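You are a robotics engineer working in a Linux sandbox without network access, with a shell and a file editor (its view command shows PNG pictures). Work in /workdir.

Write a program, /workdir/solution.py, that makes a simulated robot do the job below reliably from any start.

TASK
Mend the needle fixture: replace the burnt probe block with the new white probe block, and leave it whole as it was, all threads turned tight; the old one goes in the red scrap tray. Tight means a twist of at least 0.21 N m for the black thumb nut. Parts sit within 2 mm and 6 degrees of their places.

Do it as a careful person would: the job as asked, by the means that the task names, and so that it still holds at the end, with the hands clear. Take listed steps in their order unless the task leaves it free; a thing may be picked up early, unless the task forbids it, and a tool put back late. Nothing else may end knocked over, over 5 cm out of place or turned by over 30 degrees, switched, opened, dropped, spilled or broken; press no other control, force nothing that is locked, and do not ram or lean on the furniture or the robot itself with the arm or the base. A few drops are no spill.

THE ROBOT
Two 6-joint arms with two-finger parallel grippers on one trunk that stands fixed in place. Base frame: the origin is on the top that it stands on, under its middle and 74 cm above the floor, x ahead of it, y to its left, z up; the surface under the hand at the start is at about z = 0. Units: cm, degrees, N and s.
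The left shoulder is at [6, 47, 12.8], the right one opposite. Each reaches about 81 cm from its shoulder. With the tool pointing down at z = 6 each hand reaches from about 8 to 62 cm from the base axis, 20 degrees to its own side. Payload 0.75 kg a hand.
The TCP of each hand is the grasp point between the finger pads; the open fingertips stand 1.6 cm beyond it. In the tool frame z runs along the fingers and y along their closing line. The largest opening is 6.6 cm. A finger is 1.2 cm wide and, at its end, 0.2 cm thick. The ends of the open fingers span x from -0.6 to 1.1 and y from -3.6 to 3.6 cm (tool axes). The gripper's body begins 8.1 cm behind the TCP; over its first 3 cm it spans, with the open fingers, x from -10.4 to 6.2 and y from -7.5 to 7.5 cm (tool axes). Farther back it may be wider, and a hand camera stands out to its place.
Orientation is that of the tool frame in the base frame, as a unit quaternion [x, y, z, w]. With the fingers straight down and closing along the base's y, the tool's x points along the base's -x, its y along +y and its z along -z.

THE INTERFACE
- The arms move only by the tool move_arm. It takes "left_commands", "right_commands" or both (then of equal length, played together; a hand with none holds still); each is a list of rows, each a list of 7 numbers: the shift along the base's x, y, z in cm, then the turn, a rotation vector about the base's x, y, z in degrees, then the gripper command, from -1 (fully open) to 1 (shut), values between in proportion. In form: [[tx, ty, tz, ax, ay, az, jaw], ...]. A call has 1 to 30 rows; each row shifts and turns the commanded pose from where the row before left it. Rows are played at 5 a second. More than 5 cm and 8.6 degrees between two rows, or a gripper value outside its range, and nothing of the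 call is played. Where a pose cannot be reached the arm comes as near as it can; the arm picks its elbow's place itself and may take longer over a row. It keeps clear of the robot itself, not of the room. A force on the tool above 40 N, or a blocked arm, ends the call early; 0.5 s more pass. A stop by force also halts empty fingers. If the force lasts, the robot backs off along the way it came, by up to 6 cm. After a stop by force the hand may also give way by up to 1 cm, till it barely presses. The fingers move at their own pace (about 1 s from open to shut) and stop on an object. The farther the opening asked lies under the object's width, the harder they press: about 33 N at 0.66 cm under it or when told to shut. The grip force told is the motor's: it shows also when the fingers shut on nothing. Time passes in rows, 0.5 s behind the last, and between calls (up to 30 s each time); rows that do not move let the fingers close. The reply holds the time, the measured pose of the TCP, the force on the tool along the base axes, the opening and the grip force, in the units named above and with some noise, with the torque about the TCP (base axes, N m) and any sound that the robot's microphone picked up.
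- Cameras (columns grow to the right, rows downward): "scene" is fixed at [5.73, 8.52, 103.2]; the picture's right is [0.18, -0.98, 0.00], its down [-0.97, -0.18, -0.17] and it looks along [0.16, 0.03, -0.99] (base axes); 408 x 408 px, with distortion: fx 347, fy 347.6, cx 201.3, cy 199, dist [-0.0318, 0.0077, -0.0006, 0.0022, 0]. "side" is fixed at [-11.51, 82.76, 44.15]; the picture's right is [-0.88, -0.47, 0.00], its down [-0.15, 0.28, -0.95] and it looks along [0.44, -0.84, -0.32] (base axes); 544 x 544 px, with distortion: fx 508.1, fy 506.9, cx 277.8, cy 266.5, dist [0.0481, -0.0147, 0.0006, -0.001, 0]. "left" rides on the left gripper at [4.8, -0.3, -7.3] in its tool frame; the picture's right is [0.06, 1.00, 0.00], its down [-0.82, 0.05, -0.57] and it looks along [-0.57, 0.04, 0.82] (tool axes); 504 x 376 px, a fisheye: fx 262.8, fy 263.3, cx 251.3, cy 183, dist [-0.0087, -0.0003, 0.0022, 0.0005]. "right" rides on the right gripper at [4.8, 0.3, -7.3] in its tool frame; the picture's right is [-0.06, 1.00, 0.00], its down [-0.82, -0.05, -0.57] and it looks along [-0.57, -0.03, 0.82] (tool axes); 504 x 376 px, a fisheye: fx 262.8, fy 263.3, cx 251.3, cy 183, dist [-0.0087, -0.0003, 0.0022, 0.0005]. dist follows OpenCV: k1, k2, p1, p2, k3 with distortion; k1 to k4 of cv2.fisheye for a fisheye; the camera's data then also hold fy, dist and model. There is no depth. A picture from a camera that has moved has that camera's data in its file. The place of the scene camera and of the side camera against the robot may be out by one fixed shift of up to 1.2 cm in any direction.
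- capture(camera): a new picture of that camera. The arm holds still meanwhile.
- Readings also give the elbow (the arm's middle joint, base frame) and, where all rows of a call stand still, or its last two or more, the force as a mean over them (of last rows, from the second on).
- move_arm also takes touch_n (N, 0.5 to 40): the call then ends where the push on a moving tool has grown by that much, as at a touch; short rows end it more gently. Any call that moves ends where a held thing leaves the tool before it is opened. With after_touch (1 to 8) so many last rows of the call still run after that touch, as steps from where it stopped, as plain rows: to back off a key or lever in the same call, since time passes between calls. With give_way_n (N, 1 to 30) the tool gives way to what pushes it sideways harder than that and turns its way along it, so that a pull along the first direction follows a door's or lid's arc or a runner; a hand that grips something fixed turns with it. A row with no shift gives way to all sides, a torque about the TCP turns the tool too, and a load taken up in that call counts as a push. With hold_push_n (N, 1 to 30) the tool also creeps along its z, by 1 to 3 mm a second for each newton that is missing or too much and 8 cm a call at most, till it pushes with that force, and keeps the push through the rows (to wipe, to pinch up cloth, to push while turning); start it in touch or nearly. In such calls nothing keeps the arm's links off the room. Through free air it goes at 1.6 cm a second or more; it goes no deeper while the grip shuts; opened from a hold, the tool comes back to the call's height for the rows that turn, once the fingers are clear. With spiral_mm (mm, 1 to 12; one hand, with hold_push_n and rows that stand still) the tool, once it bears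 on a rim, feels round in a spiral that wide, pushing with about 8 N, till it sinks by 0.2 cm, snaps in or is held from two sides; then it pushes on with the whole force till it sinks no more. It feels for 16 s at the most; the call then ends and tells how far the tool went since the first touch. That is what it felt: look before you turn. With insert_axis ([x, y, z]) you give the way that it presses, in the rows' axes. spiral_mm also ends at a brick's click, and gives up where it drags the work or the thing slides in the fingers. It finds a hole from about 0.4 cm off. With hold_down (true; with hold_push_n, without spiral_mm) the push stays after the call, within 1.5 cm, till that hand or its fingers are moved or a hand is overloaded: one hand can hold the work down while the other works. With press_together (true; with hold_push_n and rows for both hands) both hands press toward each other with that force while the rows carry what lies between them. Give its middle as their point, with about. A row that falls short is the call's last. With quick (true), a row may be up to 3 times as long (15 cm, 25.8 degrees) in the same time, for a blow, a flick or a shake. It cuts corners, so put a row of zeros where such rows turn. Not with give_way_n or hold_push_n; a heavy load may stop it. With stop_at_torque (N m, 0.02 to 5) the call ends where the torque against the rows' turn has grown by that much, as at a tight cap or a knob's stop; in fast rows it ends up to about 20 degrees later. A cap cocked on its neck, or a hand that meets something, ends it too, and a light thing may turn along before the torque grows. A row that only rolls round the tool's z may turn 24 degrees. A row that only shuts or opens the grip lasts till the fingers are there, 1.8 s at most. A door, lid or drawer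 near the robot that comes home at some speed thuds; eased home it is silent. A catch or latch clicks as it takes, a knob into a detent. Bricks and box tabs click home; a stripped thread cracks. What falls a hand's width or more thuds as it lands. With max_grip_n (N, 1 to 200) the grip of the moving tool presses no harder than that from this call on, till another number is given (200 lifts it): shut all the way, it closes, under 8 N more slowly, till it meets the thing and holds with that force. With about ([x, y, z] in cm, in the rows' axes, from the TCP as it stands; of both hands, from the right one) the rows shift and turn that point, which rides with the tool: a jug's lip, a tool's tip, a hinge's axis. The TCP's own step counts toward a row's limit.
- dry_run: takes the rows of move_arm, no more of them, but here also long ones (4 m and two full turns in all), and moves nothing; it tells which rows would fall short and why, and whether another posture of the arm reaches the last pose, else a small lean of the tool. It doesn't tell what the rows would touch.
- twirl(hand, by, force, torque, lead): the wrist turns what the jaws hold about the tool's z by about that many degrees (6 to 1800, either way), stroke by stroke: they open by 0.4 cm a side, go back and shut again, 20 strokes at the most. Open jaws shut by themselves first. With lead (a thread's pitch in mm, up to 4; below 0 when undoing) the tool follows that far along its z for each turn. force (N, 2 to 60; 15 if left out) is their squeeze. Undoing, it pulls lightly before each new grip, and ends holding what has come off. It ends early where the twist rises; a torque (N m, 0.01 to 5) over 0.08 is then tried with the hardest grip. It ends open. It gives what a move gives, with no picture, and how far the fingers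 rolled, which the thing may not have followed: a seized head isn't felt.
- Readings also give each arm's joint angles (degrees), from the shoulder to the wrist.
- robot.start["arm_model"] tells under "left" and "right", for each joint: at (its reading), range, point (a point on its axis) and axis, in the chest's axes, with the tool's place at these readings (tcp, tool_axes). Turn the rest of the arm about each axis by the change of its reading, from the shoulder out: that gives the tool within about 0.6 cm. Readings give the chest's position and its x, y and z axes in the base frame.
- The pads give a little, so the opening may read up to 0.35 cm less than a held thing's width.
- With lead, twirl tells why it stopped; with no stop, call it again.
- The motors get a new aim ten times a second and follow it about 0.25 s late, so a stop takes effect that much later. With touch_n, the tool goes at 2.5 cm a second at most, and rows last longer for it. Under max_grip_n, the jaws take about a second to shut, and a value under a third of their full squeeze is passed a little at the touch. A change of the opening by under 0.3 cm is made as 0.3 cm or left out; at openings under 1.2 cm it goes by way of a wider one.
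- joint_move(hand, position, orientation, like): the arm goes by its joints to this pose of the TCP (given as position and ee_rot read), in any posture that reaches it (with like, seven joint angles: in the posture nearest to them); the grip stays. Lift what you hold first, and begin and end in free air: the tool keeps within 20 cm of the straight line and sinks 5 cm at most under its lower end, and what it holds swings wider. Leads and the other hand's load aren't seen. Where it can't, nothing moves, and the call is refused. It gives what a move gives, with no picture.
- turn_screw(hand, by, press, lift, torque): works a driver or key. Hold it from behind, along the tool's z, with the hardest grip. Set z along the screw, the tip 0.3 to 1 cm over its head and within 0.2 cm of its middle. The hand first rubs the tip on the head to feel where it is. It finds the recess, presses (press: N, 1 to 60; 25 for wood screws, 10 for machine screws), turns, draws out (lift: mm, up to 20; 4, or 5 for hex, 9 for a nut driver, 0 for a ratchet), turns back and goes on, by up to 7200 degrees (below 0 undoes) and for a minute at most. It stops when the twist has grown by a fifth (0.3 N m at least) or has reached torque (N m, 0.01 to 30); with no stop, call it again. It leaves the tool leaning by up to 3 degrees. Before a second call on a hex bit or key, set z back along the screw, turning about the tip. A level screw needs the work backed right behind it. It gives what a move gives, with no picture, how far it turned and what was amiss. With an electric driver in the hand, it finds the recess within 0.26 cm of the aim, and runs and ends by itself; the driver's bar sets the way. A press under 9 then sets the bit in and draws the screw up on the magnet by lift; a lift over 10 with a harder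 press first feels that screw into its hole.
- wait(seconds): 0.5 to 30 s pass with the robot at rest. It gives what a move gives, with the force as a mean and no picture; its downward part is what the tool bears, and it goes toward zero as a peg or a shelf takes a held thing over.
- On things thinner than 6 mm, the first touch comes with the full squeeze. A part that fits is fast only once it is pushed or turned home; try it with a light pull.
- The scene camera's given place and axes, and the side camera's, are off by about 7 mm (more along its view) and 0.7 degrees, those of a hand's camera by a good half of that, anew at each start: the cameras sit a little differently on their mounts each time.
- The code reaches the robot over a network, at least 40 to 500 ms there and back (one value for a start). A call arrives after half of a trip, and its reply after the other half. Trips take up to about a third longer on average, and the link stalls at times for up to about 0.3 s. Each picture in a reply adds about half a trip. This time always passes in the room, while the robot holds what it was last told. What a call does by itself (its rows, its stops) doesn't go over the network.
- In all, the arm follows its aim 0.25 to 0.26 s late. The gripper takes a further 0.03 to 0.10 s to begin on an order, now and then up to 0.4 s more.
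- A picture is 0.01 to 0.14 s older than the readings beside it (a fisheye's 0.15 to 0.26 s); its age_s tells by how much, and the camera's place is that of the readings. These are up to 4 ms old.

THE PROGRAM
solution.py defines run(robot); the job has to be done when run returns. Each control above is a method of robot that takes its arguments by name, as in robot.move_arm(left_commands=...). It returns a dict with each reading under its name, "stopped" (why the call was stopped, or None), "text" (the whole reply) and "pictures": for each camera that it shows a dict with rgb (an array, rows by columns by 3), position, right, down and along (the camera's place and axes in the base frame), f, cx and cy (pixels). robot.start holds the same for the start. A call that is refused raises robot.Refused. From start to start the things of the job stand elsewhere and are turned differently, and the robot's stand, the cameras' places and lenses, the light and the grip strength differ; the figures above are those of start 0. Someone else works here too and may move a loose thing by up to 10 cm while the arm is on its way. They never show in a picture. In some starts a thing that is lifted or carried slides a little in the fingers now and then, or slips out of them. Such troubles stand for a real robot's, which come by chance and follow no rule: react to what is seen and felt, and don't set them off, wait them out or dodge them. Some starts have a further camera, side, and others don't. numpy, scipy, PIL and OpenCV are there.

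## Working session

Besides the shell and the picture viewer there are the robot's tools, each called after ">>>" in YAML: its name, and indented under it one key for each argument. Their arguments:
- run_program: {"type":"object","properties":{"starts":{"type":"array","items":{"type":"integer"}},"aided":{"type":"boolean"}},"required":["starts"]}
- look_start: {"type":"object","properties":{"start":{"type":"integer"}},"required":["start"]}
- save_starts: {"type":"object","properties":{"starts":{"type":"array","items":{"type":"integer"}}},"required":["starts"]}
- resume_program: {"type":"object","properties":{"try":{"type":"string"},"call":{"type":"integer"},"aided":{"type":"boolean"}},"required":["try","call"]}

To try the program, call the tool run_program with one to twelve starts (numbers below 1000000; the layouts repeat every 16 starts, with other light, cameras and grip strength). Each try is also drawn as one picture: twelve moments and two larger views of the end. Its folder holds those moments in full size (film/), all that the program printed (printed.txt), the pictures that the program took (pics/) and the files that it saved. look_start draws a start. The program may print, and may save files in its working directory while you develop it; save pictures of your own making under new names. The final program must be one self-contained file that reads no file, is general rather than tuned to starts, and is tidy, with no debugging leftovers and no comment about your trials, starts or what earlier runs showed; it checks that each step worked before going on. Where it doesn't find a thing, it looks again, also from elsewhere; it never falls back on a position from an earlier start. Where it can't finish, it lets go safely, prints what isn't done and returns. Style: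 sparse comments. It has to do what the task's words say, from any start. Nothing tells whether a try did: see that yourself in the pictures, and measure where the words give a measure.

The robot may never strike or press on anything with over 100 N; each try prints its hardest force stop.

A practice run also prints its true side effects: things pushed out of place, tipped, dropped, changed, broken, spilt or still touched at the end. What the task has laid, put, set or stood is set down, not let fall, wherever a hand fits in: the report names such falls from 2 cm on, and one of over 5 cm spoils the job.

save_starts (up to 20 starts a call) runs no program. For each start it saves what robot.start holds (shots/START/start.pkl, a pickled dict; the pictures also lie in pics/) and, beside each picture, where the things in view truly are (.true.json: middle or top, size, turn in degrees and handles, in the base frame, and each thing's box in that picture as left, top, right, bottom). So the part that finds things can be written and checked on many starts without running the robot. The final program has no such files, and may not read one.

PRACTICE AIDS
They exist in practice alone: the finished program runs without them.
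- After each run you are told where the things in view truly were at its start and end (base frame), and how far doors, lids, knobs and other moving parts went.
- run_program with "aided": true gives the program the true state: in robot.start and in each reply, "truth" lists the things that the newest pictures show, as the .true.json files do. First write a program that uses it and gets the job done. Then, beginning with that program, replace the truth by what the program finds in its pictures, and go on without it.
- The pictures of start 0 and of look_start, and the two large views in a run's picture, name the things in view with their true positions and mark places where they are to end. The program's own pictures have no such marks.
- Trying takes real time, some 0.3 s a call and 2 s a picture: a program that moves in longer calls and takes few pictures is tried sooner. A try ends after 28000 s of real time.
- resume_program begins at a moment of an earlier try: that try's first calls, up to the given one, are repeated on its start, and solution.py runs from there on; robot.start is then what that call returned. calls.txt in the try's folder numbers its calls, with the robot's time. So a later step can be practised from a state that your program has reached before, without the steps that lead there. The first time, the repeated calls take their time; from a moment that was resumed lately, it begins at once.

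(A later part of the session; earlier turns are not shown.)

```bash
cd /workdir && cmp solution.py tmp/final_k.py && cmp solution.py runs/082_start999995/solution.py && echo same; ls -d runs/0{78,79,80,81,82}_* | wc -l; grep -l "The fixture is mended" runs/0{78,79,80,81,82}_*/printed.txt | wc -l; grep -c "left the tool" runs/0{78,79,80,81,82}_*/printed.txt | grep -v ":0"; cat runs/0{78,79,80,81,82}_*/printed.txt | grep -o "to 0\.[0-9]*" | sort | sed -n '1p;$p'; cat runs/0{78,79,80,81,82}_*/printed.txt | grep -v "tightened\|mended\|left the tool" | sort | uniq -c
```

```text
same
60
60
runs/079_start373/printed.txt:1
runs/080_start389/printed.txt:1
runs/081_start398/printed.txt:2
runs/081_start403/printed.txt:2
runs/082_start150007/printed.txt:1
to 0.37
to 0.50
      3 the thumb nut is not where it was
      3 the white block is not where it was
      1 the white block is out of reach
```

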